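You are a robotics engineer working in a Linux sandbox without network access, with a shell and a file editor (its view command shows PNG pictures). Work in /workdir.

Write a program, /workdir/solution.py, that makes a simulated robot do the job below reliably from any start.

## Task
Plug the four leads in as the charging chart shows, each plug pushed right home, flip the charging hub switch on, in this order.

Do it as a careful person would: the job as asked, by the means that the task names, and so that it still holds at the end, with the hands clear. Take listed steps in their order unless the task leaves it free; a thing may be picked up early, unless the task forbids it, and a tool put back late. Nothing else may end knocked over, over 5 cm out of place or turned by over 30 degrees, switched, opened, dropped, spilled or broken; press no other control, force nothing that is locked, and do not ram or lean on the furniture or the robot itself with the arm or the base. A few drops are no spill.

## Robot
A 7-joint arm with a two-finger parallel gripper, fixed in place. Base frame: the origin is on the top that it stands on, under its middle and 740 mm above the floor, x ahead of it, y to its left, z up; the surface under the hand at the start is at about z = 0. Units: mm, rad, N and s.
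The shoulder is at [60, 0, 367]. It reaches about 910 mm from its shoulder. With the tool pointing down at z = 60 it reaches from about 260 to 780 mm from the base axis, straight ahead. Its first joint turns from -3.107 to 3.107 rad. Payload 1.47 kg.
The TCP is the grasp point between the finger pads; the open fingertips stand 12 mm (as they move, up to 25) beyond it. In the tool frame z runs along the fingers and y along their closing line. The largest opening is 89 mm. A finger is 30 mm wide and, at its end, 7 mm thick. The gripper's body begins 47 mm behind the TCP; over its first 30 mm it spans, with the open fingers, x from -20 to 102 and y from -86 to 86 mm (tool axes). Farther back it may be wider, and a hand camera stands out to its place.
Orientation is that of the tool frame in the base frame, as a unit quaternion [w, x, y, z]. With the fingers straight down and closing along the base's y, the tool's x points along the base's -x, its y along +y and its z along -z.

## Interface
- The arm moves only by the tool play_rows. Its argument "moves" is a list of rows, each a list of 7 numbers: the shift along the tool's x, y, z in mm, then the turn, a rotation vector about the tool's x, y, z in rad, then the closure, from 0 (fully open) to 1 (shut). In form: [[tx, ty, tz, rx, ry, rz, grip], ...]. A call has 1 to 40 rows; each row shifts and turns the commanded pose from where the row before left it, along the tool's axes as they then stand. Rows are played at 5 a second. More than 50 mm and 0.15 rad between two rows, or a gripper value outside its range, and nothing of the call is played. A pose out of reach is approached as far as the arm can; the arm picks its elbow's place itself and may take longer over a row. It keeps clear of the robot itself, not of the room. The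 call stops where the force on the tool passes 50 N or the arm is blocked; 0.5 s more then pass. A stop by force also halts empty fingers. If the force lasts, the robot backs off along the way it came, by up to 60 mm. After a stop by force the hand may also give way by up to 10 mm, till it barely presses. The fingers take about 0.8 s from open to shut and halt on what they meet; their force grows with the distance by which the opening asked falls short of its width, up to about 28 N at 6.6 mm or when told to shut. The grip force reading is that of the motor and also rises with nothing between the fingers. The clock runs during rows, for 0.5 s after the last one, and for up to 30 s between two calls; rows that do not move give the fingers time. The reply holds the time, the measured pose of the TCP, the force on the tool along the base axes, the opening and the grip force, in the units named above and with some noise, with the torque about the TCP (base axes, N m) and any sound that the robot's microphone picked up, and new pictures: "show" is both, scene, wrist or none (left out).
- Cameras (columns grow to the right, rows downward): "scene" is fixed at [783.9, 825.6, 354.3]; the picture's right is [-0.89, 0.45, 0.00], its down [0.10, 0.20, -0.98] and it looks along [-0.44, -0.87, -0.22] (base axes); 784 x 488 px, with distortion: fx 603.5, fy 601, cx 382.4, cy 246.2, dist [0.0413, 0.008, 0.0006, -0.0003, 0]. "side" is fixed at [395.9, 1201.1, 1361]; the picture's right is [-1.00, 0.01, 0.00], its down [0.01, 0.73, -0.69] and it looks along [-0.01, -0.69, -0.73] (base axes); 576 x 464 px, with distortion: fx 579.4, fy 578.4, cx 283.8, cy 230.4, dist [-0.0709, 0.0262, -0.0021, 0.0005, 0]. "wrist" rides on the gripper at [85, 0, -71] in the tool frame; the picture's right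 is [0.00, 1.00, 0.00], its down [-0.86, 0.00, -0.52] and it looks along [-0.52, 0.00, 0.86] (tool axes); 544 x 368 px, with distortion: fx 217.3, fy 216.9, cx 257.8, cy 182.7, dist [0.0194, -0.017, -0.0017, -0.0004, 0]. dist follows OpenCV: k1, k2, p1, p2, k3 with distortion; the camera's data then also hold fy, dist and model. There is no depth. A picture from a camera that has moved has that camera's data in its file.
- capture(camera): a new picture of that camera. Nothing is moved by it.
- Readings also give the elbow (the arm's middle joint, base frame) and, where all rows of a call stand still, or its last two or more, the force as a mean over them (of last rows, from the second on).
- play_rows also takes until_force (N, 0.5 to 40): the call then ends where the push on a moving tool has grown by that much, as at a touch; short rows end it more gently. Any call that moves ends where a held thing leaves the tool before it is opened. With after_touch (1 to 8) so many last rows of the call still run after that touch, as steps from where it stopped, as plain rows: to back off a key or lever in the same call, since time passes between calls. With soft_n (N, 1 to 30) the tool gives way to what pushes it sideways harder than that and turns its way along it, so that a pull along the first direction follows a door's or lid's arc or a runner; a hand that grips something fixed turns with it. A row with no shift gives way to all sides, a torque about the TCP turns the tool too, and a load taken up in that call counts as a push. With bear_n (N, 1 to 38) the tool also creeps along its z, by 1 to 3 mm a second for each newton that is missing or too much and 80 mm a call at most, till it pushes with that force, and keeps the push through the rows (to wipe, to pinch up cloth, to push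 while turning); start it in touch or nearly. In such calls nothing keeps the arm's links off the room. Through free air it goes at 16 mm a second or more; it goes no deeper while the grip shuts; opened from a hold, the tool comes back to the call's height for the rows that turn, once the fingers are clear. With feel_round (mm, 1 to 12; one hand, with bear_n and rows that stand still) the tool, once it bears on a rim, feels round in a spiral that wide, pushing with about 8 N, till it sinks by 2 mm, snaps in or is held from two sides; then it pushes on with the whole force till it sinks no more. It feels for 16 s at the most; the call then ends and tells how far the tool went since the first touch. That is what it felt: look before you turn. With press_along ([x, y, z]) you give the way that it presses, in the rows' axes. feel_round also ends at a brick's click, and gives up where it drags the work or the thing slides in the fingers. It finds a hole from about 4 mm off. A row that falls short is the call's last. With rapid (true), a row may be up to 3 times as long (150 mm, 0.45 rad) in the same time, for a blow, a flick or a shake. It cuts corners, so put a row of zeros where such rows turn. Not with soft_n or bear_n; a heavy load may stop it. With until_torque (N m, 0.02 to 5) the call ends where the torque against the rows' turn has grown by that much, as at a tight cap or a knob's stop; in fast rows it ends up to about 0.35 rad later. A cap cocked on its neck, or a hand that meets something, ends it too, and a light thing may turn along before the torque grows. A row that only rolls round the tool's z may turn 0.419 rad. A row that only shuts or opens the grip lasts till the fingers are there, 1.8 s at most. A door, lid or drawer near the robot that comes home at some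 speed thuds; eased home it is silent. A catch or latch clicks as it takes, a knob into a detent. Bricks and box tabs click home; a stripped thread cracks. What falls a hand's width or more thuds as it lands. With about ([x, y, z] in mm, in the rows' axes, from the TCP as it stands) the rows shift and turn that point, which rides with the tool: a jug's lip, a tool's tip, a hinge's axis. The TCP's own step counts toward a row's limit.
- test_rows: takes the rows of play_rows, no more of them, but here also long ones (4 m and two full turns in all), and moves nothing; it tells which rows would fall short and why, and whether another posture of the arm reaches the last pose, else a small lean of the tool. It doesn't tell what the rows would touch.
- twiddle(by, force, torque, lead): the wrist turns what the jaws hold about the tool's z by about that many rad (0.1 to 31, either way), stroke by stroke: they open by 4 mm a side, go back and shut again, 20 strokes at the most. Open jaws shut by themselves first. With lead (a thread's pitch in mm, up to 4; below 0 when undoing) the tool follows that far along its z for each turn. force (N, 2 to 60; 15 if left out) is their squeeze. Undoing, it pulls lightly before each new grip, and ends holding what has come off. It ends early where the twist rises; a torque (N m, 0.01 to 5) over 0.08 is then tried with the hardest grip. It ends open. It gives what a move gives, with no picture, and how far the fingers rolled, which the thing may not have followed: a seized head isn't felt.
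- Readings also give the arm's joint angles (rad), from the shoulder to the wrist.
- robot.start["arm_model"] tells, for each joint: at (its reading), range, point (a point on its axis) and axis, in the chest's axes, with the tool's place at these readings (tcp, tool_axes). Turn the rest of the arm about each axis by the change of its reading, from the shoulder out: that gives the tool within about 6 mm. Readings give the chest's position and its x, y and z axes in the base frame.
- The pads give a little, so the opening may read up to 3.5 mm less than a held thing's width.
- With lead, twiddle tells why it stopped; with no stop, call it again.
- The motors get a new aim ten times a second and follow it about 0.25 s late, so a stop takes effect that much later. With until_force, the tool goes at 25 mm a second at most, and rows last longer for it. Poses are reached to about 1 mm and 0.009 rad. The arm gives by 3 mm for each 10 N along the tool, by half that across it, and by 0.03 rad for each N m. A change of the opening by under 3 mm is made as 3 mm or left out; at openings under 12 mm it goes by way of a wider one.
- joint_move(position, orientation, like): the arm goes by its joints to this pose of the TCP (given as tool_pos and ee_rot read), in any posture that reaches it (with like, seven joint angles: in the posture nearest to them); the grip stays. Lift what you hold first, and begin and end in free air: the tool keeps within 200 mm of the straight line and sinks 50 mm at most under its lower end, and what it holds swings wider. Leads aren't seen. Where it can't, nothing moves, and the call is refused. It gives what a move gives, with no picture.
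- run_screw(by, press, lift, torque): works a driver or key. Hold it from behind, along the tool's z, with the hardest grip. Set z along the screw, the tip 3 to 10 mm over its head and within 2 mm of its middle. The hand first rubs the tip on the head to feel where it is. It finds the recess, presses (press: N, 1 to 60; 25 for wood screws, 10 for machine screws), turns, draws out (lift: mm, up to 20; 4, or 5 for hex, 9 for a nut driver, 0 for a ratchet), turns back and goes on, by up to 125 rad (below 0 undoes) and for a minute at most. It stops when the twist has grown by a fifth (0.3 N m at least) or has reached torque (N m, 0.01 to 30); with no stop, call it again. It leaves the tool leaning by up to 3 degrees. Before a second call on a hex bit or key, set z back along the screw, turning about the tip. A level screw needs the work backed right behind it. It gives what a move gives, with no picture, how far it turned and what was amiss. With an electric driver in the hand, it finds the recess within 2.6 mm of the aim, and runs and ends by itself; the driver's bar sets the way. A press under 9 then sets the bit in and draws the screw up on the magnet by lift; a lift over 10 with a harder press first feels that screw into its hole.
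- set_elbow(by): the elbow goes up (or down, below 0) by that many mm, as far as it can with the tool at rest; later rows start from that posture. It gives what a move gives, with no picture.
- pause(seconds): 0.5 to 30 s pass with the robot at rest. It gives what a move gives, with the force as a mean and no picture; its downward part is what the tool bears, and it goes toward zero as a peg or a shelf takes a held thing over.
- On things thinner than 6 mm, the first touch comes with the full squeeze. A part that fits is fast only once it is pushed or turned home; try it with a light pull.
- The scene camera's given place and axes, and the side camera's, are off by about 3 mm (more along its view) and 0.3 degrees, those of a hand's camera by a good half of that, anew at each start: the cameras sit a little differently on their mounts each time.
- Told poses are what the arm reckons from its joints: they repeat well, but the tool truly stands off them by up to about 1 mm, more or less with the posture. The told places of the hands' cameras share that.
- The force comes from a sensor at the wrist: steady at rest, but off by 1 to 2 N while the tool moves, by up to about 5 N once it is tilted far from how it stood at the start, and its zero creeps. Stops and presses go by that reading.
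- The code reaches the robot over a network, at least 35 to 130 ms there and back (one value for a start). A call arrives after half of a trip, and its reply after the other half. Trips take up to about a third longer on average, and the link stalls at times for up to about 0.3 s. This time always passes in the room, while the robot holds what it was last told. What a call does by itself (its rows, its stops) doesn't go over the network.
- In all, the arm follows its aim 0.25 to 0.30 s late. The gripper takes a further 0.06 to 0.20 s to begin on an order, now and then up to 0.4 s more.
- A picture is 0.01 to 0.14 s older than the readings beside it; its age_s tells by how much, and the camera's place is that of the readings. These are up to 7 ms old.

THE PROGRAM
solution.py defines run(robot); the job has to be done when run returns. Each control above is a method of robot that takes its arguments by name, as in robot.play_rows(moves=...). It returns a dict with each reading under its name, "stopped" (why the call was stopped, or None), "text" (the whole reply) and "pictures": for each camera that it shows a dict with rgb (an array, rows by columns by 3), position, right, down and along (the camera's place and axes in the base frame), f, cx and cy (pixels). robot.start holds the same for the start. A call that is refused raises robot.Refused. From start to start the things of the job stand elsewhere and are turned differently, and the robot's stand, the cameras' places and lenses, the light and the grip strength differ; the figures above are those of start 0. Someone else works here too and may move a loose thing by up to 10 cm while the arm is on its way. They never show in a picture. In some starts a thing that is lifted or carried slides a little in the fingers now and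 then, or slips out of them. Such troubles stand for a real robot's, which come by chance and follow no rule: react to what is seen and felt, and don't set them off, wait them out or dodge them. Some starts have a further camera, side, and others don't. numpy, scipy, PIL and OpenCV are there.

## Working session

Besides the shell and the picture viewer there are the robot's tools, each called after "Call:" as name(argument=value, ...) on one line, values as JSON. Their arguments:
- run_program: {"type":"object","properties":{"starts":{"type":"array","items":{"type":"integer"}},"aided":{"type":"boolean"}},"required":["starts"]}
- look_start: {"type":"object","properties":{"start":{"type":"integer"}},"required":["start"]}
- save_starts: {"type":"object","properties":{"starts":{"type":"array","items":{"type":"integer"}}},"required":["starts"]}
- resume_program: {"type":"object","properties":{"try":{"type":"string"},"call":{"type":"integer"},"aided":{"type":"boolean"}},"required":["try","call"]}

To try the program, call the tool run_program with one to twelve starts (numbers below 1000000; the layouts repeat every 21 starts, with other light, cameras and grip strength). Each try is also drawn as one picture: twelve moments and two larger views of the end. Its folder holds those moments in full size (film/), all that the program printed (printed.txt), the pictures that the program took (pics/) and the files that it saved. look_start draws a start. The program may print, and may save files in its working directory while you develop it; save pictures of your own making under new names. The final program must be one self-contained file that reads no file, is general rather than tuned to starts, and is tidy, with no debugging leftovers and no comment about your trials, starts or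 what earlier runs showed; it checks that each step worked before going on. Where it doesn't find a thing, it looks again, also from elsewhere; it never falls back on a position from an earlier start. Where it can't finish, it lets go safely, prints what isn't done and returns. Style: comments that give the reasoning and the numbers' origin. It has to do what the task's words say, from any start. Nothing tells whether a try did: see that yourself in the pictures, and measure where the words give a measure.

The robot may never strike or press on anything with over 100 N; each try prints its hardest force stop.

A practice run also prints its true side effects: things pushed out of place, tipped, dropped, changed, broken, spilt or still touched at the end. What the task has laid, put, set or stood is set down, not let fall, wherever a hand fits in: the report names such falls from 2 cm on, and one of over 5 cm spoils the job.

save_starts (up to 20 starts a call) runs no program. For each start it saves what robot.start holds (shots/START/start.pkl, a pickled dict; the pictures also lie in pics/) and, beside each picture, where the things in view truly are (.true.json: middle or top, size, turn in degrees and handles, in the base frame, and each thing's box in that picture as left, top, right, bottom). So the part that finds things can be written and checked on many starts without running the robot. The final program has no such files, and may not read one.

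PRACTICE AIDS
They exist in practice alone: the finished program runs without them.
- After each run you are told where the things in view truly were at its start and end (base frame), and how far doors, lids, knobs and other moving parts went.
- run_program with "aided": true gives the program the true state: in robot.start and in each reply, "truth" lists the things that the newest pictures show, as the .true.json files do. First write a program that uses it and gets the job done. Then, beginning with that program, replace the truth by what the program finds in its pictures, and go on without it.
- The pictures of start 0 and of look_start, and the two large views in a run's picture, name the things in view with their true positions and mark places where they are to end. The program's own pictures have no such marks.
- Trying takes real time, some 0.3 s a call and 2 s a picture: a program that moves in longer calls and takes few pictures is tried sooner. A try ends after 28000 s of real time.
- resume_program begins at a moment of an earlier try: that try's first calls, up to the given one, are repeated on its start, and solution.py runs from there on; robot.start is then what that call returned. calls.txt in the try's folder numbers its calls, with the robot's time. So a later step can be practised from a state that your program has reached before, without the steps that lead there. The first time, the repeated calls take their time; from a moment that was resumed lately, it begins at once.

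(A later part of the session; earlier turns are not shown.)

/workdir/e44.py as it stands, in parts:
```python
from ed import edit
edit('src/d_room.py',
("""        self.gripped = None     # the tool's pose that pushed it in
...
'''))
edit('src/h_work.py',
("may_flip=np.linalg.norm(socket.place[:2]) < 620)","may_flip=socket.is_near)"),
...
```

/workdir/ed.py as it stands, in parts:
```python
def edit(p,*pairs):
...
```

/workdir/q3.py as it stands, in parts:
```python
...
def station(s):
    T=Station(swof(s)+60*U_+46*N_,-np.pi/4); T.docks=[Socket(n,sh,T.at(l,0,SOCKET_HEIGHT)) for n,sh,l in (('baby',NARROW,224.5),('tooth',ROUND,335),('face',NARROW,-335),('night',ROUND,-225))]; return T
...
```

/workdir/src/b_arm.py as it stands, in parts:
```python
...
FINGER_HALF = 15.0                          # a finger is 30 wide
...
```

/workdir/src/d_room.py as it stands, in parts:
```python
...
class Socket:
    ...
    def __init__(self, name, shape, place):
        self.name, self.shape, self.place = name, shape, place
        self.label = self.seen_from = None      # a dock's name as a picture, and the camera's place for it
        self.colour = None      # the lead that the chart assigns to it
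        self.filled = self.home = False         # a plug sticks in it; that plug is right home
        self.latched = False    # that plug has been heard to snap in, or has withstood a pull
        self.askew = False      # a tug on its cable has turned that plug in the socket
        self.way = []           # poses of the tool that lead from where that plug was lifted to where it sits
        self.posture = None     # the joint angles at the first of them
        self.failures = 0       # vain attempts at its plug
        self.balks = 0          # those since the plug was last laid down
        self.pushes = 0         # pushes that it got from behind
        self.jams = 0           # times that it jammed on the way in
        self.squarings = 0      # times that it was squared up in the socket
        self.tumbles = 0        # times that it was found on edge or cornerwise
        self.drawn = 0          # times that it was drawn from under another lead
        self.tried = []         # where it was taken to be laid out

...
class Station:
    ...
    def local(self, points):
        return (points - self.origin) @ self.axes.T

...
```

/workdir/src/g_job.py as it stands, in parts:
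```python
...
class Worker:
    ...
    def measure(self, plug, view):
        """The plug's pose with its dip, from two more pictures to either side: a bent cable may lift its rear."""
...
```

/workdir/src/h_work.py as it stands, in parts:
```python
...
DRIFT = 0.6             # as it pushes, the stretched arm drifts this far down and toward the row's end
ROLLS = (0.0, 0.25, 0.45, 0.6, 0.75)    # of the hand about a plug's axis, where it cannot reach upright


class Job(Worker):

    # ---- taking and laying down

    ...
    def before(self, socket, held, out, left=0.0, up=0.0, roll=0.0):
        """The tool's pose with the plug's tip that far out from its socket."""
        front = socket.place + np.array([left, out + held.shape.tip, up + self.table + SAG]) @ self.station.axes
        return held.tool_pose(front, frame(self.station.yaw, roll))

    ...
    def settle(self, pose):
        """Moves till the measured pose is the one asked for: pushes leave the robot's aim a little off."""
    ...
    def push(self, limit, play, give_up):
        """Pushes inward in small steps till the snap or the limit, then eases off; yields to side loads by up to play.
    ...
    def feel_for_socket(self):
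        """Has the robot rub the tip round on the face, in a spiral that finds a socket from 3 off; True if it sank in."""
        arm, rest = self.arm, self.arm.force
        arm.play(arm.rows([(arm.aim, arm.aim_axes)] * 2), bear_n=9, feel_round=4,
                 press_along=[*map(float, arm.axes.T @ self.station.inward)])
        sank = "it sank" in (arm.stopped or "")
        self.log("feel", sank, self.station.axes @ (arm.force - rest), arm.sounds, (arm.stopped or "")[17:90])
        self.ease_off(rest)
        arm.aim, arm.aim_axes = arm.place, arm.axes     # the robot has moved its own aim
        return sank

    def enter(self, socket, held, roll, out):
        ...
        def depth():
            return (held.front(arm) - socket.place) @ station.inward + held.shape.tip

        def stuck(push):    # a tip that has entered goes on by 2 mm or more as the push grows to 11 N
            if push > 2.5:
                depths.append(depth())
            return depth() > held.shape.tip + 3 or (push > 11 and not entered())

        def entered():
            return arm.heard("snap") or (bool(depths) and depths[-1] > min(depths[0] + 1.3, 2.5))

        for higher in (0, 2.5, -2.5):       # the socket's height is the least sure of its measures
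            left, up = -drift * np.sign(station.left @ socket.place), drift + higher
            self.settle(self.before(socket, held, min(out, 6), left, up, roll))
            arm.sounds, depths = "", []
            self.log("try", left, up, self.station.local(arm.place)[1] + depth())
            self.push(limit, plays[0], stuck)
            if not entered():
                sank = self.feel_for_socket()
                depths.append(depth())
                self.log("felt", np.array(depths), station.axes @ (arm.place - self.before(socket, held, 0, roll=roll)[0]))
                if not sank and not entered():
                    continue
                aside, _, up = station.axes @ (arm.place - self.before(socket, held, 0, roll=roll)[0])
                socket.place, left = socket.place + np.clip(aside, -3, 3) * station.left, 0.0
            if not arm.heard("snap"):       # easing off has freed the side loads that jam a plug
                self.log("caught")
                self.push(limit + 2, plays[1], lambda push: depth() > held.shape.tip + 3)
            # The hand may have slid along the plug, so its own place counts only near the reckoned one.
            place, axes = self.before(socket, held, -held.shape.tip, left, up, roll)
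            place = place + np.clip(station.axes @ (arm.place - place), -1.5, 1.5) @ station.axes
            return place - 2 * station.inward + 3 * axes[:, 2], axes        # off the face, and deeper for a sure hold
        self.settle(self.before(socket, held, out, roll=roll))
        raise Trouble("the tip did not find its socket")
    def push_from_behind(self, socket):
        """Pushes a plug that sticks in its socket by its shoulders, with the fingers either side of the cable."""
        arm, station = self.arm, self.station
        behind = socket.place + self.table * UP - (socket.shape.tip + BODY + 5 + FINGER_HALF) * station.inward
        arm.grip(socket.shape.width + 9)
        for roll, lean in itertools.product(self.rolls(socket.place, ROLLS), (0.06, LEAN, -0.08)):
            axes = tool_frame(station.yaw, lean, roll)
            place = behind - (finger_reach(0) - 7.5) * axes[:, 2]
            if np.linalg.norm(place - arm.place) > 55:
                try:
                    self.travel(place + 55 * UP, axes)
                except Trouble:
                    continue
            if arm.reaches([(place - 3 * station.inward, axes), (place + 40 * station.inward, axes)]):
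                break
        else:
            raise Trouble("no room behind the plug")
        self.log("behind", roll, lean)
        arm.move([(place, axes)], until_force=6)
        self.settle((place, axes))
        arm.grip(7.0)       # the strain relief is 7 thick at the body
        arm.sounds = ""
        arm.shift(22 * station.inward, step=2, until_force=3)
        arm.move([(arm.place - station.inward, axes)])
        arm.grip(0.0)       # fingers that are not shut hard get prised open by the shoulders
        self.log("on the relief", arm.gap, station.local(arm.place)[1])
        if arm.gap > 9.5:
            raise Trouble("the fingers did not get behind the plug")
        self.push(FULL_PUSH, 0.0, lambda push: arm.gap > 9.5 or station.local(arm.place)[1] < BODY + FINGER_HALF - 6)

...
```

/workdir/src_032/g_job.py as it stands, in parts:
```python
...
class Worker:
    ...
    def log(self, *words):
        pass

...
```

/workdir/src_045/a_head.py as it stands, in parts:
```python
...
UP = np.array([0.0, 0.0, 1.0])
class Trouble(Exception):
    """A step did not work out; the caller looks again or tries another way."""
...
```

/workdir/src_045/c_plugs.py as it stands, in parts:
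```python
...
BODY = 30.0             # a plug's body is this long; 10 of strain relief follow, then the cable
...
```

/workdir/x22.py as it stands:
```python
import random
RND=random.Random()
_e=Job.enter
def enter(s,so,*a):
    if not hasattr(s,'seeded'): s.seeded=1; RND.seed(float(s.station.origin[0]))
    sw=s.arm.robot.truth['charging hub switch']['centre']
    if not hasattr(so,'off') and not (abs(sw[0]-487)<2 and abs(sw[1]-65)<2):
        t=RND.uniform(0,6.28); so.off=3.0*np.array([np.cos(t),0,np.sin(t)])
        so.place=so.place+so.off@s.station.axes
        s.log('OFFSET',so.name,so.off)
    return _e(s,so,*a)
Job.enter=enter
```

```bash
cd /workdir; grep -E 'OFFSET|route|seen| try | feel |felt|caught|finish|TROUBLE|come free|taken out|next |check|behind|relief' runs/055_start197/dev.txt | cut -c1-150 | awk '/tooth/{f=1} f' | sed -n 1,150p
```

```text
  19   26.6 next port3 {'port1': 99, 'baby': 130, 'port2': 78, 'tooth': 49, 'port3': 8, 'face': 38, 'port4': 78, 'night': 117}
  31   38.2 route -61.38 0.0 10 [0.0 0.0 0.0]
  41   50.9 route -61.44 0.0 10 [0.0 0.0 0.0]
  43   56.4 seen [0.5 -0.0 0.0]
  43   56.4 OFFSET port3 [-0.05 0.0 -3.0]
  44   57.4 try -0.0 0.0 34.07
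  51   75.4 feel True [-0.14 -0.57 0.2]   it sank and bears again, or is held from two sides; the commanded pose i
  51   75.4 felt [-0.1 -0.1 -0.1 -0.1 5.0] [-0.3 -5.8 2.9]
  51   75.4 caught
  59   82.7 finish port3 True
  64   87.6 next face {'port1': 147, 'baby': 170, 'port2': 79, 'tooth': 50, 'face': -174, 'port4': 79, 'night': 119}
  73   96.0 route -55.99 -0.0 10 [0.0 0.0 0.0]
  82  107.7 route -56.16 -0.0 10 [0.0 0.0 0.0]
  84  119.0 seen [0.0 0.0 -0.75]
  84  119.0 OFFSET face [1.54 0.0 2.57]
  85  120.0 try -0.0 0.0 30.72
  91  133.2 feel True [-0.07 -0.64 0.7]   it sank and bears again, or is held from two sides; the commanded pose i
  91  133.2 felt [-0.89 -0.98 -0.89 0.9] [-2.18 -1.04 -1.95]
  91  133.2 caught
  99  140.7 finish face True
 107  150.4 next tooth {'port1': 100, 'baby': 131, 'port2': 79, 'tooth': 49, 'port4': 78, 'night': 119}
 121  157.5 route 59.99 0.45 10 [0.0 0.0 0.0]
 138  171.6 route 60.15 0.45 10 [0.0 0.0 0.0]
 140  186.1 seen [-0.25 -0.0 0.0]
 140  186.1 OFFSET tooth [2.54 0.0 1.59]
 142  187.9 try -0.6 0.6 35.39
 149  207.8 feel True [0.57 -1.98 0.9]   it sank and bears again, or is held from two sides; the commanded pose i
 149  207.8 felt [0.8 0.8 0.8 0.8 8.2] [2.8 -8.2 6.7]
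 149  207.8 caught
 160  212.1 behind 0.45 0.15
 166  223.3 on the relief 0.0 41.83
 168  227.8 finish tooth False
 175  236.1 behind 0.45 0.15
 181  247.0 on the relief 0.0 40.91
 183  250.9 finish tooth False
 194  280.1 TROUBLE the fingers did not get round the plug
 196  282.8 pic 24 check
 196  282.8 check tooth 25.46 -6.64 0.04 35.42 0.86
 198  284.3 pic 25 check
 198  284.3 check tooth 24.73 -0.64 0.03 35.23 0.88
 200  286.4 next port2 {'port1': 99, 'baby': 131, 'port2': -191, 'tooth': -160, 'port4': 79, 'night': 108}
 211  296.3 route 74.43 0.0 10 [0.0 0.0 0.0]
 220  308.0 route 74.31 0.0 10 [0.0 0.0 0.0]
 222  312.4 seen [1.0 -0.0 -0.25]
 222  312.4 OFFSET port2 [-1.04 0.0 2.81]
 223  313.6 try -0.0 0.0 34.18
 230  327.4 feel True [-0.64 -0.07 0.1] heard: snap  it sank and bears again, or is held from two sides; the commanded pose i
 230  327.4 felt [-0.0 0.1 0.1 0.0 7.8] [0.5 -8.6 -1.2]
 230  327.4 finish port2 True
 235  332.4 next tooth {'port1': 98, 'baby': 131, 'tooth': -181, 'port4': 78, 'night': 156}
 258  382.8 next tooth {'port1': 98, 'baby': 130, 'tooth': -32, 'port4': 128, 'night': 157}
 278  394.9 route 149.88 0.6 10 [0.0 0.0 0.0]
 300  416.1 route 149.97 0.6 10 [0.0 0.0 0.0]
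 302  432.3 seen None
 304  434.3 try -0.6 0.6 35.33
 312  452.2 feel True [0.0 -1.27 0.2]   it sank and bears again, or is held from two sides; the commanded pose i
 312  452.2 felt [0.2 0.4 0.3 0.3 10.3] [3.7 -10.4 3.0]
 312  452.2 caught
 323  456.6 behind 0.45 0.15
 331  473.6 on the relief 2.8 48.97
 339  481.4 finish tooth False
 351  494.6 behind 0.6 0.06
 357  505.7 on the relief 11.2 40.77
 360  509.3 TROUBLE the fingers did not get behind the plug
 363  512.5 pic 43 check
 363  512.5 check tooth -31.59 0.32 0.29 -3.01 0.0
 365  513.9 pic 44 check
 365  513.9 check tooth 0.06 1.89 1.26 -2.35 0.0
 367  516.1 next tooth {'port1': 98, 'baby': 131, 'tooth': -178, 'port4': 79, 'night': 108}
 390  564.6 next tooth {'port1': 100, 'baby': 130, 'tooth': -136, 'port4': 130, 'night': 113}
 407  578.0 route 258.57 0.6 10 [0.0 70.0 0.0]
 422  591.0 route 258.38 0.6 10 [0.0 70.0 0.0]
 425  611.3 seen None
 426  612.3 try -0.6 0.6 34.66
 434  636.7 feel False [1.4 6.1 -1.4]  
 435  637.6 felt [-0.05 -0.04 -0.06 -0.2 -0.31 -0.12] [-0.79 0.01 2.06]
 438  640.1 try -0.6 3.1 34.88
 446  664.5 feel False [-1.6 7.7 -0.2]  
 447  665.3 felt [-0.09 -0.07 -0.11 -0.09 -0.21] [0.8 0.1 4.4]
 450  668.0 try -0.6 -1.9 34.81
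 458  692.6 feel False [-0.8 6.5 0.4]  
 459  693.5 felt [-0.06 -0.11 -0.12 -0.16 -0.17] [-0.65 0.29 -1.84]
 474  721.2 TROUBLE the tip did not find its socket
 486  740.2 next port4 {'port1': 98, 'baby': 130, 'tooth': 170, 'port4': 76, 'night': 106}
 497  749.8 route 73.58 0.0 10 [0.0 0.0 0.0]
 506  761.6 route 73.53 0.0 10 [0.0 0.0 0.0]
 508  773.0 seen [0.25 0.0 -0.5]
 508  773.0 OFFSET port4 [-1.43 0.0 2.64]
 509  774.2 try -0.0 0.0 33.53
 518  782.9 finish port4 True
 523  788.0 next night {'port1': 99, 'baby': 131, 'tooth': 229, 'night': -140}
 533  796.8 route -0.87 0.0 10 [0.0 0.0 0.0]
 544  810.1 route -1.09 0.0 10 [0.0 0.0 0.0]
 546  825.3 seen [0.25 -0.0 -1.0]
 546  825.3 OFFSET night [-3.0 0.0 0.17]
 548  827.2 try -0.0 0.0 35.36
 558  837.2 finish night True
 575  859.7 next baby {'port1': 147, 'baby': 135, 'tooth': 174}
 604  912.8 next port1 {'port1': -66, 'baby': -38, 'tooth': 196}
 615  920.9 route -36.08 0.0 10 [0.0 0.0 0.0]
 626  935.6 route -36.12 0.0 10 [0.0 0.0 0.0]
 628  948.3 seen [0.5 -0.0 -0.5]
 628  948.3 OFFSET port1 [2.19 0.0 2.05]
 631  951.0 try -0.6 0.6 33.28
 638  969.6 feel True [0.14 0.71 0.5]   it sank and bears again, or is held from two sides; the commanded pose i
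 638  969.6 felt [-0.55 -0.54 -0.54 -0.49 3.84] [-3.1 -4.2 -0.9]
 638  969.6 caught
 648  978.6 behind 0.0 0.06
 654  987.6 on the relief 6.5 53.41
 662  995.3 finish port1 True
 667 1000.3 next baby {'baby': -32, 'tooth': 189}
 682 1017.7 route 205.83 0.0 10 [0.0 0.0 0.0]
 691 1029.4 route 205.86 0.0 10 [0.0 0.0 0.0]
 693 1042.7 seen [0.0 0.0 0.0]
 693 1042.7 OFFSET baby [0.28 0.0 2.99]
 696 1045.3 try -0.6 0.6 30.67
 703 1064.1 feel True [1.06 0.5 -0.7]   it sank and bears again, or is held from two sides; the commanded pose i
 703 1064.1 felt [-1.6 -1.61 -1.57 -1.51 1.64] [-0.51 -2.76 -1.09]
 703 1064.1 caught
 711 1071.5 finish baby True
 717 1078.1 next tooth {'tooth': 113}
 737 1090.7 route 150.36 0.6 10 [0.0 0.0 0.0]
 755 1103.8 route 150.24 0.6 10 [0.0 0.0 0.0]
 768 1140.7 TROUBLE the lead is caught
 770 1144.1 next tooth {'tooth': 185}
 790 1154.4 route 100.62 0.6 10 [0.0 0.0 0.0]
 808 1167.4 route 100.7 0.6 10 [0.0 0.0 0.0]
 810 1186.2 seen None
 812 1188.2 try -0.6 0.6 34.02
 820 1212.7 feel False [-1.8 7.6 -0.7]  
 821 1213.7 felt [-0.24 -0.32 -0.23 -0.2 0.18] [-0.23 -0.29 1.19]
 824 1216.2 try -0.6 3.1 34.2
 832 1240.6 feel False [-0.2 5.4 -1.1]  
 833 1241.5 felt [0.03 0.03 -0.0 0.01 -0.0 0.12] [-0.3 -0.2 4.3]
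 836 1245.5 try -0.6 -1.9 34.23
 843 1269.1 feel False [2.1 4.9 1.4]  
 843 1269.1 felt [-0.12 0.29 0.26 0.18 0.22] [1.53 -0.36 -3.21]
 859 1296.5 TROUBLE the tip did not find its socket
 861 1298.9 next tooth {'tooth': 169}
 887 1337.5 next tooth {'tooth': 225}
 907 1344.7 route -28.63 0.6 10 [0.0 0.0 0.0]
 925 1357.4 route -28.65 0.6 10 [0.0 0.0 0.0]
 927 1367.5 seen None
 929 1369.3 try -0.6 0.6 35.04
 937 1394.0 feel False [-2.3 8.2 2.0]  
 938 1394.8 felt [-0.38 -0.39 -0.39 -0.65 -0.6 -0.48] [1.02 0.46 -0.13]
 941 1398.9 try -0.6 3.1 35.2
 948 1422.7 feel False [-2.1 6.1 -0.8]  
 949 1423.5 felt [-0.45 -0.47 -0.37 -0.31 0.47] [-1.74 -0.32 1.97]
 951 1425.2 try -0.6 -1.9 35.23
```

```bash
cd /workdir; awk '$1>=138 && $1<=184' runs/055_start197/dev.txt | cut -c1-170; echo; awk '$1>=300 && $1<=360' runs/055_start197/dev.txt | cut -c1-170; for s in 201 203 194 206 210; do echo == $s;  grep -E 'OFFSET|felt|finish|TROUBLE|taken out|relief' runs/055_start$s/dev.txt | cut -c1-120 | awk '/OFFSET/{o=$4 " " $5 $6 $7; next} {print o, $0}' | grep -vE 'finish .* True' | cut -c1-150; done
```

```text
 138  171.6 route 60.15 0.45 10 [0.0 0.0 0.0]
 140  186.1 pic 23 lifted
 140  186.1 true [-2.05 -0.77 -0.64] 0 
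 140  186.1 slide [-1.0 -3.0] 10.8
 140  186.1 seen [-0.25 -0.0 0.0]
 140  186.1 OFFSET tooth [2.54 0.0 1.59]
 142  187.9 try -0.6 0.6 35.39
 143  190.1   push 34.6 [-0.07 0.78 0.1] [0.57 -0.9] 
 144  191.0   push 34.5 [-1.49 3.32 0.2] [0.07 -0.9] 
 145  191.8   push 34.5 [-1.3 5.4 0.4] [0.21 -1.2] 
 146  192.6   push 34.4 [-1.6 8.1 0.4] [0.21 -1.1] 
 147  193.5   push 34.4 [-5.8 11.6 2.4] [0.35 -1.1] 
 149  207.8 HARD play_rows stopped in row 2: it sank and bears again, or is held from two sides; the commanded pose is now the measured o
 149  207.8 feel True [0.57 -1.98 0.9]   it sank and bears again, or is held from two sides; the commanded pose i
 149  207.8 felt [0.8 0.8 0.8 0.8 8.2] [2.8 -8.2 6.7]
 149  207.8 caught
 150  209.8   push 19.3 [0.14 1.27 -0.2] [-0.35 -1.0] 
 160  212.1 behind 0.45 0.15
 166  223.3 on the relief 0.0 41.83
 167  226.6   push 21.0 [0.07 0.21 -0.2] [-1.77 -0.2] 
 168  227.8 finish tooth False
 172  234.1 travel 0 1
 175  236.1 behind 0.45 0.15
 181  247.0 on the relief 0.0 40.91
 182  250.0   push 19.3 [-0.35 0.64 -0.6] [-2.47 0.6] 
 183  250.9 finish tooth False

 300  416.1 route 149.97 0.6 10 [0.0 0.0 0.0]
 302  432.3 pic 42 lifted
 302  432.3 true [-2.2 -1.05 -0.87] 0 
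 302  432.3 slide [0.0 -1.0] 10.8
 302  432.3 seen None
 304  434.3 try -0.6 0.6 35.33
 305  436.3   push 35.0 [-0.21 0.78 -0.1] [0.14 -0.8] 
 306  437.1   push 34.9 [0.28 3.11 0.0] [0.07 -0.5] 
 307  438.0   push 35.0 [-1.4 4.8 0.1] [0.57 -1.0] 
 308  438.8   push 34.8 [-2.3 7.7 1.0] [0.71 -0.9] 
 309  439.6   push 34.8 [-2.7 10.6 1.9] [0.64 -0.9] 
 310  440.5   push 35.0 [-2.6 13.1 1.5] [0.85 -1.3] 
 312  452.2 HARD play_rows stopped in row 2: it sank and bears again, or is held from two sides; the commanded pose is now the measured o
 312  452.2 feel True [0.0 -1.27 0.2]   it sank and bears again, or is held from two sides; the commanded pose i
 312  452.2 felt [0.2 0.4 0.3 0.3 10.3] [3.7 -10.4 3.0]
 312  452.2 caught
 313  454.1   push 18.8 [0.21 0.64 -0.5] [0.42 -0.6] 
 323  456.6 behind 0.45 0.15
 331  473.6 on the relief 2.8 48.97
 332  475.0   push 45.2 [-0.0 0.57 0.2] [-0.49 1.2] 
 333  475.9   push 44.3 [-1.7 3.11 3.8] [0.71 2.1] 
 334  476.7   push 43.0 [-2.3 4.7 6.1] [1.49 2.3] 
 335  477.6   push 42.0 [-3.5 7.4 8.1] [1.41 2.8] 
 336  478.4   push 40.6 [-3.8 8.6 10.2] [1.06 3.1] 
 337  479.2   push 40.2 [-4.9 11.9 12.6] [1.13 3.6] 
 338  480.4   push 38.2 [-5.0 13.2 14.6] [1.5 4.4] 
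 339  481.4 finish tooth False
 343  488.2 travel 0 1
 345  490.4 travel 0 1
 347  491.6 travel 0 1
 349  493.1 travel 0 1
 351  494.6 behind 0.6 0.06
 357  505.7 on the relief 11.2 40.77
 360  509.3 TROUBLE the fingers did not get behind the plug
 360  509.3 travel 0 2
== 201
tooth [0.550.02.95]  102  128.2 felt [1.8 1.8 1.7 1.7 1.7 8.9] [-5.6 -9.7 1.3]
tooth [0.550.02.95]  127  150.2 on the relief 6.7 51.82
port3 [3.00.0-0.17]  172  208.5 felt [-0.19 -0.2 -0.18 -0.2 2.56] [-2.95 -2.56 1.0]
port3 [3.00.0-0.17]  191  229.2 on the relief 6.4 53.78
face [2.290.01.93]  238  290.9 felt [-1.28 -1.29 -1.31 -1.33 3.57] [-1.8 -5.6 -0.6]
port4 [-0.50.0-2.96]  281  357.6 felt [1.3 1.3 1.4 1.4 5.2] [0.7 -5.2 1.6]
night [-2.830.00.99]  352  472.4 felt [1.3 1.3 1.4 1.3 7.7] [2.8 -7.9 5.5]
night [-2.830.00.99]  373  495.1 on the relief 6.7 53.57
port1 [0.320.02.98]  419  559.6 felt [0.2 0.2 0.3 0.2 5.3] [-0.2 -5.8 -2.3]
port1 [0.320.02.98]  479  640.6 TROUBLE the fingers caught nothing
port1 [0.320.02.98]  499  665.6 TROUBLE the fingers caught nothing
baby [-1.90.02.32]  562  763.1 felt [-2.06 -2.02 -2.05 -2.02 3.41] [2.0 -4.6 -0.9]
== 203
port2 [-2.990.0-0.26]   77  130.5 felt [0.8 0.9 0.9 0.8 5.1] [3.7 -5.8 -0.6]
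tooth [-0.450.0-2.97]  143  203.6 on the relief 6.8 51.71
port3 [-1.860.0-2.35]  224  316.6 felt [1.3 1.3 1.3 6.2] [2.1 -6.4 2.4]
face [-1.570.0-2.56]  273  387.9 felt [0.2 0.13 0.14 3.63] [1.74 -3.89 2.56]
night [1.360.0-2.68]  429  610.3 on the relief 6.8 51.56
port1 [0.610.0-2.94]  483  688.6 felt [0.3 0.3 0.4 5.0] [-0.4 -5.2 3.5]
baby [-0.530.0-2.95]  529  760.9 felt [-0.13 -0.04 -0.03 -0.03 2.67] [-0.15 -3.68 3.88]
baby [-0.530.0-2.95]  545  778.5 on the relief 6.5 51.75
== 194
port2 [-2.910.0-0.72]   51   78.4 felt [1.6 1.6 1.7 1.7 5.5] [2.8 -6.3 0.9]
tooth [2.290.0-1.94]  109  138.9 felt [0.7 0.6 0.7 0.7 0.9 13.7] [-4.7 -13.7 3.3]
tooth [2.290.0-1.94]  125  153.1 on the relief 0.0 54.19
tooth [2.290.0-1.94]  149  174.0 finish tooth False
tooth [2.290.0-1.94]  161  191.7 on the relief 0.0 53.63
tooth [2.290.0-1.94]  163  195.5 finish tooth False
tooth [2.290.0-1.94]  173  218.9 TROUBLE the fingers did not get round the plug
tooth [2.290.0-1.94]  329  426.1 on the relief 6.8 51.36
port1 [2.560.01.56]  440  577.6 felt [-0.46 -0.47 -0.46 -0.44 3.55] [-2.1 -4.3 0.2]
baby [-1.980.0-2.25]  513  676.2 felt [0.29 0.25 0.3 0.24 0.34 2.41] [0.63 -3.11 2.04]
baby [-1.980.0-2.25]  530  694.1 on the relief 6.5 52.8
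port3 [-0.50.0-2.96]  586  767.0 felt [-0.44 -0.52 -0.54 -0.52 3.96] [1.1 -4.3 3.5]
face [0.180.02.99]  629  833.9 felt [-1.04 -1.01 3.55] [0.3 -4.9 -1.3]
port4 [2.970.0-0.4]  762 1023.0 felt [0.6 0.6 0.6 0.6 4.7] [-2.8 -5.0 0.3]
== 206
port3 [0.350.0-2.98]   56   76.0 felt [-0.8 -0.8 -0.7 7.4] [-1.0 -7.4 1.6]
face [2.920.0-0.69]  158  236.0 felt [0.2 0.3 0.3 5.9] [-3.2 -6.6 0.5]
port2 [-0.420.0-2.97]  198  292.5 felt [0.4 0.3 0.4 0.3 4.0] [-0.5 -4.6 2.5]
tooth [-2.840.0-0.98]  274  370.4 on the relief 2.8 61.61
port4 [2.990.00.21]  352  487.4 felt [0.7 0.7 0.7 0.7 4.3] [-3.3 -4.8 -0.2]
port4 [2.990.00.21]  380  515.9 TROUBLE a finger landed on something
night [-1.860.0-2.35]  462  625.0 on the relief 6.8 50.87
baby [1.570.02.56]  642  886.7 felt [-0.0 0.0 -0.0 0.1 5.1] [-2.1 -5.8 -2.5]
== 210
port3 [2.980.00.3]   53   75.7 felt [-0.4 -0.4 -0.4 -0.4 6.7] [-3.2 -7.1 -0.7]
face [2.50.01.65]   98  139.2 felt [-2.4 -2.45 -2.44 1.07] [-1.77 -3.07 1.42]
face [2.50.01.65]  114  155.9 on the relief 6.5 52.61
port2 [-0.330.02.98]  182  247.2 felt [-0.26 -0.33 -0.33 -0.3 3.67] [-0.1 -4.5 -1.6]
tooth [-2.970.00.42]  255  328.6 on the relief 2.9 61.23
port1 [-2.990.00.24]  305  396.4 felt [1.1 1.1 1.1 1.1 4.9] [3.5 -5.4 0.0]
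baby [-2.340.01.88]  352  463.4 felt [-0.48 -0.36 -0.43 -0.39 -0.42 1.71] [1.66 -2.83 -0.33]
baby [-2.340.01.88]  369  481.7 on the relief 6.5 52.0
port4 [0.510.02.96]  417  545.4 felt [-0.4 -0.33 -0.35 -0.29 3.69] [-0.73 -3.69 -2.21]
port4 [0.510.02.96]  434  563.5 on the relief 6.5 53.31
night [1.010.0-2.82]  479  624.8 felt [-1.0 -1.0 -1.1 6.1] [-0.2 -6.5 2.0]
```

```bash
cd /workdir; python3 - <<'E'
from ed import edit
edit('src/h_work.py',
("""        for higher in (0, 2.5, -2.5):       # the socket's height is the least sure of its measures
            left, up = -drift * np.sign(station.left @ socket.place), drift + higher
            self.settle(self.before(socket, held, min(out, 6), left, up, roll))
            arm.sounds, depths = "", []
            self.log("try", left, up, self.station.local(arm.place)[1] + depth())
            self.push(limit, plays[0], stuck)
            if not entered():
                sank = self.feel_for_socket()
                depths.append(depth())
                self.log("felt", np.array(depths), station.axes @ (arm.place - self.before(socket, held, 0, roll=roll)[0]))
                if not sank and not entered():
                    continue
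                aside, _, up = station.axes @ (arm.place - self.before(socket, held, 0, roll=roll)[0])
                socket.place, left = socket.place + np.clip(aside, -3, 3) * station.left, 0.0
""","""        for aside, higher in ROUND_AIMS if held.shape.round else FLAT_AIMS:
            left, up = aside - drift * np.sign(station.left @ socket.place), higher + drift
            self.settle(self.before(socket, held, min(out, 6), left, up, roll))
            arm.sounds, depths = "", []
            self.log("try", left, up, self.station.local(arm.place)[1] + depth())
            self.push(limit, plays[0], stuck)
            if not entered():
                if held.shape.round:
                    continue
                sank = self.feel_for_socket()
                depths.append(depth())
                self.log("felt", np.array(depths), station.axes @ (arm.place - self.before(socket, held, 0, roll=roll)[0]))
                if not sank and not entered():
                    continue
                left, _, up = station.axes @ (arm.place - self.before(socket, held, 0, roll=roll)[0])
                aside = np.clip(left, -3, 3)
            socket.aside = aside
"""),
("""ROLLS = (0.0, 0.25, 0.45, 0.6, 0.75)    # of the hand about a plug's axis, where it cannot reach upright
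""","""ROLLS = (0.0, 0.25, 0.45, 0.6, 0.75)    # of the hand about a plug's axis, where it cannot reach upright
# Aims at a socket, as (left, up) from its measured place. A flat plug is rubbed on the face round each of them; the
# height is the least sure measure. A round plug would turn in the fingers from that, but it goes in from 2.5 off.
FLAT_AIMS = ((0, 0), (0, 2.5), (0, -2.5))
ROUND_AIMS = ((0, 0), (-1.5, -2.6), (-1.5, 2.6), (3, 0), (-3, 0), (1.5, -2.6), (1.5, 2.6))
"""),
("""        behind = socket.place + self.table * UP - (socket.shape.tip + BODY + 5 + FINGER_HALF) * station.inward
""","""        behind = socket.place + [socket.aside, socket.shape.tip + BODY + 5 + FINGER_HALF, self.table] @ station.axes
"""))
edit('src/d_room.py',
("""        self.way = []           # poses""","""        self.aside = 0.0        # how far left of the measured place that plug went in
        self.way = []           # poses"""))
E
cat x12.py; grep -h 'held thing left' -B12 -A14 runs/055_*/dev.txt | cut -c1-150 | head -60
```

```text
_np=Job.next_plug
class Done(BaseException): pass
def next_plug(s,last):
    t=[q for q in s.station.sockets if q.name=='tooth'][0]
    if t.filled and t.home:
        s.check([t]); tr=s.arm.robot.truth.get('teal round plug'); s.log('END',t.pushes,t.jams,tr and s.station.local(np.array(tr['centre'],float))-s.station.local(t.place))
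        raise Done()
    for q in s.station.sockets:
        if q.colour!=t.colour: q.failures=50
    return _np(s,last)
Job.next_plug=next_plug
_run=run
def run(robot):
    try: _run(robot)
    except Done: print('done')
_pl=Arm.play
def play(s,rows,**o):
    r=_pl(s,rows,**o)
    if not r and np.linalg.norm(s.force)>8: open('dev.txt','a').write(f'     lost {s.stopped} short {s.fell_short} {s.robot.last["text"][-260:]!r}\n')
    return r
Arm.play=play
  99  126.0 pic 18 lifted
  99  126.0 true [-0.1 -0.05 -1.61] -1 
  99  126.0 slide [-1.0 -4.0] 10.5
  99  126.0 seen [-0.25 0.0 -0.75]
  99  126.0 OFFSET tooth [2.29 0.0 -1.94]
 101  127.7 try -0.6 0.6 35.08
 102  129.7   push 34.5 [0.28 0.99 -0.3] [0.28 -0.3] 
 103  130.5   push 34.4 [-1.06 3.18 0.6] [0.21 -0.2] 
 104  131.6   push 34.3 [0.4 5.2 0.8] [-0.07 -0.1] 
 105  132.4   push 34.3 [-1.8 8.2 2.2] [-0.0 -0.1] 
 106  133.2   push 34.4 [-1.1 10.0 0.5] [-0.07 -0.2] 
 107  134.0   push 34.0 [-0.6 12.5 1.4] [-0.28 0.0] 
 109  138.9 HARD play_rows stopped in row 2: the held thing left the tool; the commanded pose is now the measured one
 109  138.9 feel False [-0.92 2.9 0.3]   the held thing left the tool; the commanded pose is now the measured one
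 109  138.9 felt [0.7 0.6 0.7 0.7 0.9 13.7] [-4.7 -13.7 3.3]
 109  138.9 caught
 110  140.6   push 18.1 [0.21 0.21 0.2] [1.2 1.4] 
 119  143.0 behind 0.45 0.06
 125  153.1 on the relief 0.0 54.19
 126  154.6   push 53.3 [0.0 0.85 -0.2] [0.42 -0.3] 
 127  155.3   push 53.6 [0.21 3.46 -0.4] [0.07 0.7] 
 128  156.2   push 53.1 [-0.4 5.2 -0.4] [0.35 0.1] 
 129  156.9   push 53.1 [0.7 7.2 -0.4] [-0.28 -0.9] 
 130  157.7   push 52.9 [-0.5 9.7 -0.3] [-0.71 -0.9] 
 131  158.5   push 52.7 [-0.4 11.0 -0.6] [-0.21 -0.7] 
 132  159.3   push 52.5 [-0.7 12.9 -0.5] [0.28 -0.6] 
 133  160.1   push 52.6 [1.0 15.7 -1.3] [0.14 -0.4] 
 134  160.9   push 52.4 [0.4 17.2 -1.5] [-0.21 -0.5] 
```

```bash
cd /workdir; python3 - <<'E'
from ed import edit
edit('src/h_work.py',
("""        sank = "it sank" in (arm.stopped or "")
""","""        sank = "it sank" in (arm.stopped or "")
        if "left the tool" in (arm.stopped or ""):
            raise Trouble("the plug has slipped")
"""))
E
sh build.sh dev_job.py x22.py x12.py
```

```text
(no output)
```

Call:
run_program(starts=[29,50,71,197,54,201,26,194], aided=true)

```text
start 29: the program ran to its end; ended at 111 s after 103 calls; force stops 0; side effects: none; picture: runs/056_start29/film.png
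truly, at the start (base frame, mm): teal lead middle [620.0, 221.0, 2.0]; teal wide plug middle [543.0, 112.0, 5.0], turned 165.0 degrees; teal round plug middle [586.0, 101.0, 6.0], turned 165.0 degrees; orange lead middle [293.0, 28.0, 2.0]; orange wide plug middle [375.0, 129.0, 5.0], turned -49.0 degrees; orange narrow plug middle [403.0, 96.0, 5.0], turned -49.0 degrees; purple lead middle [632.0, 329.0, 2.0]; purple wide plug middle [533.0, 244.0, 5.0], turned 141.0 degrees; purple round plug middle [567.0, 216.0, 6.0], turned 141.0 degrees; red lead middle [371.0, -24.0, 2.0]; red wide plug middle [488.0, 33.0, 5.0], turned -74.0 degrees; red narrow plug middle [499.0, -10.0, 5.0], turned -74.0 degrees; charging hub switch middle [593.0, -41.0, 56.0], turned to -0.0 degrees (shut 0.0, open 20.0)
truly, at the end (base frame, mm): teal lead middle [668.0, 285.0, 7.0]; teal wide plug middle [546.0, 115.0, 5.0], turned 150.0 degrees; teal round plug middle [828.0, 282.0, 29.0], turned -133.0 degrees; orange lead middle [293.0, 28.0, 2.0]; orange wide plug middle [375.0, 129.0, 5.0], turned -49.0 degrees; orange narrow plug middle [403.0, 96.0, 5.0], turned -49.0 degrees; purple lead middle [618.0, 338.0, 2.0]; purple wide plug middle [533.0, 244.0, 5.0], turned 141.0 degrees; purple round plug middle [566.0, 216.0, 6.0], turned 150.0 degrees; red lead middle [371.0, -24.0, 2.0]; red wide plug middle [488.0, 33.0, 5.0], turned -74.0 degrees; red narrow plug middle [499.0, -10.0, 5.0], turned -74.0 degrees; charging hub switch middle [593.0, -41.0, 56.0], turned to -0.0 degrees (shut 0.0, open 20.0); cable tie box middle [1168.0, 232.0, 20.0], turned -130.0 degrees; charging chart middle [741.0, -147.0, 133.0], turned -132.0 degrees
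truly, parts that move: charging hub switch turns from 0 (shut) to 20 (open) degrees: -0 at the start, -0 to -0 on the way, -0 at the end
done

start 50: the program ran to its end; ended at 105 s after 98 calls; force stops 0; side effects: none; picture: runs/056_start50/film.png
truly, at the start (base frame, mm): teal lead middle [620.0, 221.0, 2.0]; teal wide plug middle [543.0, 112.0, 5.0], turned 165.0 degrees; teal round plug middle [586.0, 101.0, 6.0], turned 165.0 degrees; orange lead middle [293.0, 28.0, 2.0]; orange wide plug middle [375.0, 129.0, 5.0], turned -49.0 degrees; orange narrow plug middle [403.0, 96.0, 5.0], turned -49.0 degrees; purple lead middle [632.0, 329.0, 2.0]; purple wide plug middle [533.0, 244.0, 5.0], turned 141.0 degrees; purple round plug middle [567.0, 216.0, 6.0], turned 141.0 degrees; red lead middle [371.0, -24.0, 2.0]; red wide plug middle [488.0, 33.0, 5.0], turned -74.0 degrees; red narrow plug middle [499.0, -10.0, 5.0], turned -74.0 degrees; charging hub switch middle [593.0, -41.0, 56.0], turned to -0.0 degrees (shut 0.0, open 20.0)
truly, at the end (base frame, mm): teal lead middle [671.0, 285.0, 6.0]; teal wide plug middle [546.0, 115.0, 5.0], turned 149.0 degrees; teal round plug middle [828.0, 282.0, 29.0], turned -133.0 degrees; orange lead middle [293.0, 28.0, 2.0]; orange wide plug middle [375.0, 129.0, 5.0], turned -49.0 degrees; orange narrow plug middle [403.0, 96.0, 5.0], turned -49.0 degrees; purple lead middle [622.0, 336.0, 2.0]; purple wide plug middle [533.0, 244.0, 5.0], turned 141.0 degrees; purple round plug middle [566.0, 216.0, 6.0], turned 146.0 degrees; red lead middle [371.0, -24.0, 2.0]; red wide plug middle [488.0, 33.0, 5.0], turned -74.0 degrees; red narrow plug middle [499.0, -10.0, 5.0], turned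 -74.0 degrees; charging hub switch middle [593.0, -41.0, 56.0], turned to -0.0 degrees (shut 0.0, open 20.0); cable tie box middle [1168.0, 232.0, 20.0], turned -130.0 degrees; charging chart middle [741.0, -147.0, 133.0], turned -132.0 degrees
truly, parts that move: charging hub switch turns from 0 (shut) to 20 (open) degrees: -0 at the start, -0 to -0 on the way, -0 at the end
done

start 71: the program ran to its end; ended at 79 s after 70 calls; force stops 0; side effects: none; picture: runs/056_start71/film.png
truly, at the start (base frame, mm): teal lead middle [620.0, 221.0, 2.0]; teal wide plug middle [543.0, 112.0, 5.0], turned 165.0 degrees; teal round plug middle [586.0, 101.0, 6.0], turned 165.0 degrees; orange lead middle [293.0, 28.0, 2.0]; orange wide plug middle [375.0, 129.0, 5.0], turned -49.0 degrees; orange narrow plug middle [403.0, 96.0, 5.0], turned -49.0 degrees; purple lead middle [632.0, 329.0, 2.0]; purple wide plug middle [533.0, 244.0, 5.0], turned 141.0 degrees; purple round plug middle [567.0, 216.0, 6.0], turned 141.0 degrees; red lead middle [371.0, -24.0, 2.0]; red wide plug middle [488.0, 33.0, 5.0], turned -74.0 degrees; red narrow plug middle [499.0, -10.0, 5.0], turned -74.0 degrees; charging hub switch middle [593.0, -41.0, 56.0], turned to -0.0 degrees (shut 0.0, open 20.0); charging chart middle [741.0, -147.0, 133.0], turned -132.0 degrees
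truly, at the end (base frame, mm): teal lead middle [679.0, 283.0, 7.0]; teal wide plug middle [546.0, 115.0, 5.0], turned 150.0 degrees; teal round plug middle [828.0, 283.0, 30.0], turned -136.0 degrees; orange lead middle [293.0, 28.0, 2.0]; orange wide plug middle [375.0, 129.0, 5.0], turned -49.0 degrees; orange narrow plug middle [403.0, 96.0, 5.0], turned -49.0 degrees; purple lead middle [632.0, 329.0, 2.0]; purple wide plug middle [533.0, 244.0, 5.0], turned 141.0 degrees; purple round plug middle [567.0, 216.0, 6.0], turned 141.0 degrees; red lead middle [371.0, -24.0, 2.0]; red wide plug middle [488.0, 33.0, 5.0], turned -74.0 degrees; red narrow plug middle [499.0, -10.0, 5.0], turned -74.0 degrees; charging hub switch middle [593.0, -41.0, 56.0], turned to -0.0 degrees (shut 0.0, open 20.0); cable tie box middle [1168.0, 232.0, 20.0], turned -130.0 degrees; charging chart middle [741.0, -147.0, 133.0], turned -132.0 degrees
truly, parts that move: charging hub switch turns from 0 (shut) to 20 (open) degrees: -0 at the start, -0 to -0 on the way, -0 at the end
done

start 197: the program ran to its end; ended at 343 s after 293 calls; force stops 0; side effects: none; picture: runs/056_start197/film.png
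truly, at the start (base frame, mm): teal lead middle [620.0, 221.0, 2.0]; teal wide plug middle [543.0, 112.0, 5.0], turned 165.0 degrees; teal round plug middle [586.0, 101.0, 6.0], turned 165.0 degrees; orange lead middle [293.0, 28.0, 2.0]; orange wide plug middle [375.0, 129.0, 5.0], turned -49.0 degrees; orange narrow plug middle [403.0, 96.0, 5.0], turned -49.0 degrees; purple lead middle [632.0, 329.0, 2.0]; purple wide plug middle [533.0, 244.0, 5.0], turned 141.0 degrees; purple round plug middle [567.0, 216.0, 6.0], turned 141.0 degrees; red lead middle [371.0, -24.0, 2.0]; red wide plug middle [488.0, 33.0, 5.0], turned -74.0 degrees; red narrow plug middle [499.0, -10.0, 5.0], turned -74.0 degrees; charging hub switch middle [593.0, -41.0, 56.0], turned to -0.0 degrees (shut 0.0, open 20.0); charging chart middle [741.0, -147.0, 133.0], turned -132.0 degrees; brush head box middle [390.0, -546.0, 55.0], turned -147.0 degrees
truly, at the end (base frame, mm): teal lead middle [658.0, 243.0, 11.0]; teal wide plug middle [606.0, 60.0, 30.0], turned -136.0 degrees; teal round plug middle [829.0, 282.0, 30.0], turned -135.0 degrees; orange lead middle [293.0, 28.0, 2.0]; orange wide plug middle [375.0, 129.0, 5.0], turned -49.0 degrees; orange narrow plug middle [403.0, 96.0, 5.0], turned -49.0 degrees; purple lead middle [608.0, 344.0, 2.0]; purple wide plug middle [531.0, 243.0, 5.0], turned 144.0 degrees; purple round plug middle [565.0, 218.0, 6.0], turned 161.0 degrees; red lead middle [371.0, -24.0, 2.0]; red wide plug middle [488.0, 33.0, 5.0], turned -74.0 degrees; red narrow plug middle [499.0, -10.0, 5.0], turned -74.0 degrees; charging hub switch middle [593.0, -41.0, 56.0], turned to -0.0 degrees (shut 0.0, open 20.0); cable tie box middle [1168.0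, 232.0, 20.0], turned -130.0 degrees; charging chart middle [741.0, -147.0, 133.0], turned -132.0 degrees
truly, parts that move: charging hub switch turns from 0 (shut) to 20 (open) degrees: -0 at the start, -0 to -0 on the way, -0 at the end
done

start 54: the program ran to its end; ended at 199 s after 187 calls; force stops 0; side effects: none; picture: runs/056_start54/film.png
truly, at the start (base frame, mm): teal lead middle [585.0, 421.0, 2.0]; teal wide plug middle [505.0, 318.0, 5.0], turned 152.0 degrees; teal round plug middle [543.0, 297.0, 6.0], turned 152.0 degrees; orange lead middle [277.0, 222.0, 2.0]; orange wide plug middle [348.0, 331.0, 5.0], turned -43.0 degrees; orange narrow plug middle [380.0, 300.0, 5.0], turned -43.0 degrees; purple lead middle [512.0, 516.0, 2.0]; purple wide plug middle [426.0, 418.0, 5.0], turned 148.0 degrees; purple round plug middle [463.0, 395.0, 6.0], turned 148.0 degrees; red lead middle [299.0, 115.0, 2.0]; red wide plug middle [385.0, 213.0, 5.0], turned -51.0 degrees; red narrow plug middle [412.0, 179.0, 5.0], turned -51.0 degrees; charging hub switch middle [522.0, 100.0, 56.0], turned to -0.0 degrees (shut 0.0, open 20.0)
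truly, at the end (base frame, mm): teal lead middle [580.0, 380.0, 16.0]; teal wide plug middle [535.0, 201.0, 30.0], turned -136.0 degrees; teal round plug middle [757.0, 424.0, 31.0], turned -137.0 degrees; orange lead middle [277.0, 222.0, 2.0]; orange wide plug middle [348.0, 331.0, 5.0], turned -43.0 degrees; orange narrow plug middle [380.0, 300.0, 5.0], turned -43.0 degrees; purple lead middle [524.0, 518.0, 2.0]; purple wide plug middle [410.0, 429.0, 5.0], turned 136.0 degrees; purple round plug middle [539.0, 379.0, 6.0], turned 169.0 degrees; red lead middle [299.0, 115.0, 2.0]; red wide plug middle [385.0, 213.0, 5.0], turned -51.0 degrees; red narrow plug middle [412.0, 179.0, 5.0], turned -51.0 degrees; charging hub switch middle [522.0, 100.0, 56.0], turned to -0.0 degrees (shut 0.0, open 20.0); charging chart middle [679.0, 17.0, 133.0], turned -136.0 degrees; cable tie box middle [1097.0, 374.0, 20.0], turned -130.0 degrees
truly, parts that move: charging hub switch turns from 0 (shut) to 20 (open) degrees: -0 at the start, -0 to -0 on the way, -0 at the end
done

start 201: the program ran to its end; ended at 172 s after 156 calls; force stops 0; side effects: none; picture: runs/056_start201/film.png
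truly, at the start (base frame, mm): teal lead middle [585.0, 421.0, 2.0]; teal wide plug middle [505.0, 318.0, 5.0], turned 152.0 degrees; teal round plug middle [543.0, 297.0, 6.0], turned 152.0 degrees; orange lead middle [277.0, 222.0, 2.0]; orange wide plug middle [348.0, 331.0, 5.0], turned -43.0 degrees; orange narrow plug middle [380.0, 300.0, 5.0], turned -43.0 degrees; purple lead middle [512.0, 516.0, 2.0]; purple wide plug middle [426.0, 418.0, 5.0], turned 148.0 degrees; purple round plug middle [463.0, 395.0, 6.0], turned 148.0 degrees; red lead middle [299.0, 115.0, 2.0]; red wide plug middle [385.0, 213.0, 5.0], turned -51.0 degrees; red narrow plug middle [412.0, 179.0, 5.0], turned -51.0 degrees; charging hub switch middle [522.0, 100.0, 56.0], turned to -0.0 degrees (shut 0.0, open 20.0)
truly, at the end (base frame, mm): teal lead middle [576.0, 379.0, 17.0]; teal wide plug middle [535.0, 201.0, 30.0], turned -135.0 degrees; teal round plug middle [757.0, 423.0, 31.0], turned -135.0 degrees; orange lead middle [277.0, 222.0, 2.0]; orange wide plug middle [348.0, 331.0, 5.0], turned -43.0 degrees; orange narrow plug middle [380.0, 300.0, 5.0], turned -43.0 degrees; purple lead middle [522.0, 518.0, 2.0]; purple wide plug middle [411.0, 429.0, 5.0], turned 136.0 degrees; purple round plug middle [528.0, 381.0, 6.0], turned 167.0 degrees; red lead middle [299.0, 115.0, 2.0]; red wide plug middle [385.0, 213.0, 5.0], turned -51.0 degrees; red narrow plug middle [412.0, 179.0, 5.0], turned -51.0 degrees; charging hub switch middle [522.0, 100.0, 56.0], turned to -0.0 degrees (shut 0.0, open 20.0); charging chart middle [679.0, 17.0, 133.0], turned -136.0 degrees; cable tie box middle [1097.0, 374.0, 20.0], turned -130.0 degrees
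truly, parts that move: charging hub switch turns from 0 (shut) to 20 (open) degrees: -0 at the start, -0 to -0 on the way, -0 at the end
done

start 26: the program ran to its end; ended at 145 s after 117 calls; force stops 0; side effects: none; picture: runs/056_start26/film.png
truly, at the start (base frame, mm): teal lead middle [535.0, 504.0, 2.0]; teal wide plug middle [489.0, 385.0, 5.0], turned 165.0 degrees; teal round plug middle [530.0, 372.0, 6.0], turned 169.0 degrees; orange lead middle [335.0, 253.0, 7.0]; orange wide plug middle [449.0, 320.0, 5.0], turned -82.0 degrees; orange narrow plug middle [454.0, 276.0, 5.0], turned -82.0 degrees; purple lead middle [457.0, 522.0, 2.0]; purple wide plug middle [366.0, 429.0, 5.0], turned 135.0 degrees; purple round plug middle [396.0, 410.0, 6.0], turned 148.0 degrees; red lead middle [277.0, 182.0, 2.0]; red wide plug middle [357.0, 285.0, 5.0], turned -47.0 degrees; red narrow plug middle [386.0, 252.0, 5.0], turned -47.0 degrees; charging hub switch middle [487.0, 136.0, 56.0], turned to -0.0 degrees (shut 0.0, open 20.0)
truly, at the end (base frame, mm): teal lead middle [544.0, 416.0, 12.0]; teal wide plug middle [500.0, 236.0, 30.0], turned -137.0 degrees; teal round plug middle [722.0, 459.0, 29.0], turned -135.0 degrees; orange lead middle [335.0, 253.0, 7.0]; orange wide plug middle [449.0, 320.0, 5.0], turned -82.0 degrees; orange narrow plug middle [454.0, 276.0, 5.0], turned -82.0 degrees; purple lead middle [457.0, 522.0, 2.0]; purple wide plug middle [366.0, 429.0, 5.0], turned 135.0 degrees; purple round plug middle [396.0, 410.0, 6.0], turned 148.0 degrees; red lead middle [277.0, 182.0, 2.0]; red wide plug middle [357.0, 285.0, 5.0], turned -47.0 degrees; red narrow plug middle [386.0, 252.0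, 5.0], turned -47.0 degrees; charging hub switch middle [487.0, 136.0, 56.0], turned to -0.0 degrees (shut 0.0, open 20.0); cable tie box middle [1062.0, 409.0, 20.0], turned -130.0 degrees; charging chart middle [723.0, 130.0, 133.0], turned -136.0 degrees
truly, parts that move: charging hub switch turns from 0 (shut) to 20 (open) degrees: -0 at the start, -0 to -0 on the way, -0 at the end
done

start 194: the program ran to its end; ended at 171 s after 156 calls; force stops 0; side effects: none; picture: runs/056_start194/film.png
truly, at the start (base frame, mm): teal lead middle [535.0, 504.0, 2.0]; teal wide plug middle [489.0, 385.0, 5.0], turned 165.0 degrees; teal round plug middle [530.0, 372.0, 6.0], turned 169.0 degrees; orange lead middle [335.0, 253.0, 7.0]; orange wide plug middle [449.0, 320.0, 5.0], turned -82.0 degrees; orange narrow plug middle [454.0, 276.0, 5.0], turned -82.0 degrees; purple lead middle [457.0, 523.0, 2.0]; purple wide plug middle [365.0, 429.0, 5.0], turned 135.0 degrees; purple round plug middle [396.0, 410.0, 6.0], turned 148.0 degrees; red lead middle [277.0, 182.0, 2.0]; red wide plug middle [357.0, 285.0, 5.0], turned -47.0 degrees; red narrow plug middle [386.0, 252.0, 5.0], turned -47.0 degrees; charging hub switch middle [487.0, 136.0, 56.0], turned to -0.0 degrees (shut 0.0, open 20.0)
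truly, at the end (base frame, mm): teal lead middle [544.0, 415.0, 12.0]; teal wide plug middle [500.0, 236.0, 30.0], turned -137.0 degrees; teal round plug middle [722.0, 458.0, 30.0], turned -132.0 degrees; orange lead middle [335.0, 253.0, 7.0]; orange wide plug middle [449.0, 320.0, 5.0], turned -82.0 degrees; orange narrow plug middle [454.0, 276.0, 5.0], turned -82.0 degrees; purple lead middle [456.0, 523.0, 2.0]; purple wide plug middle [368.0, 425.0, 5.0], turned 143.0 degrees; purple round plug middle [396.0, 410.0, 6.0], turned 148.0 degrees; red lead middle [277.0, 182.0, 2.0]; red wide plug middle [357.0, 285.0, 5.0], turned -47.0 degrees; red narrow plug middle [386.0, 252.0, 5.0], turned -47.0 degrees; charging hub switch middle [487.0, 136.0, 56.0], turned to -0.0 degrees (shut 0.0, open 20.0); cable tie box middle [1062.0, 409.0, 20.0], turned -130.0 degrees; charging chart middle [723.0, 130.0, 133.0], turned -136.0 degrees
truly, parts that move: charging hub switch turns from 0 (shut) to 20 (open) degrees: -0 at the start, -0 to -0 on the way, -0 at the end
done
```

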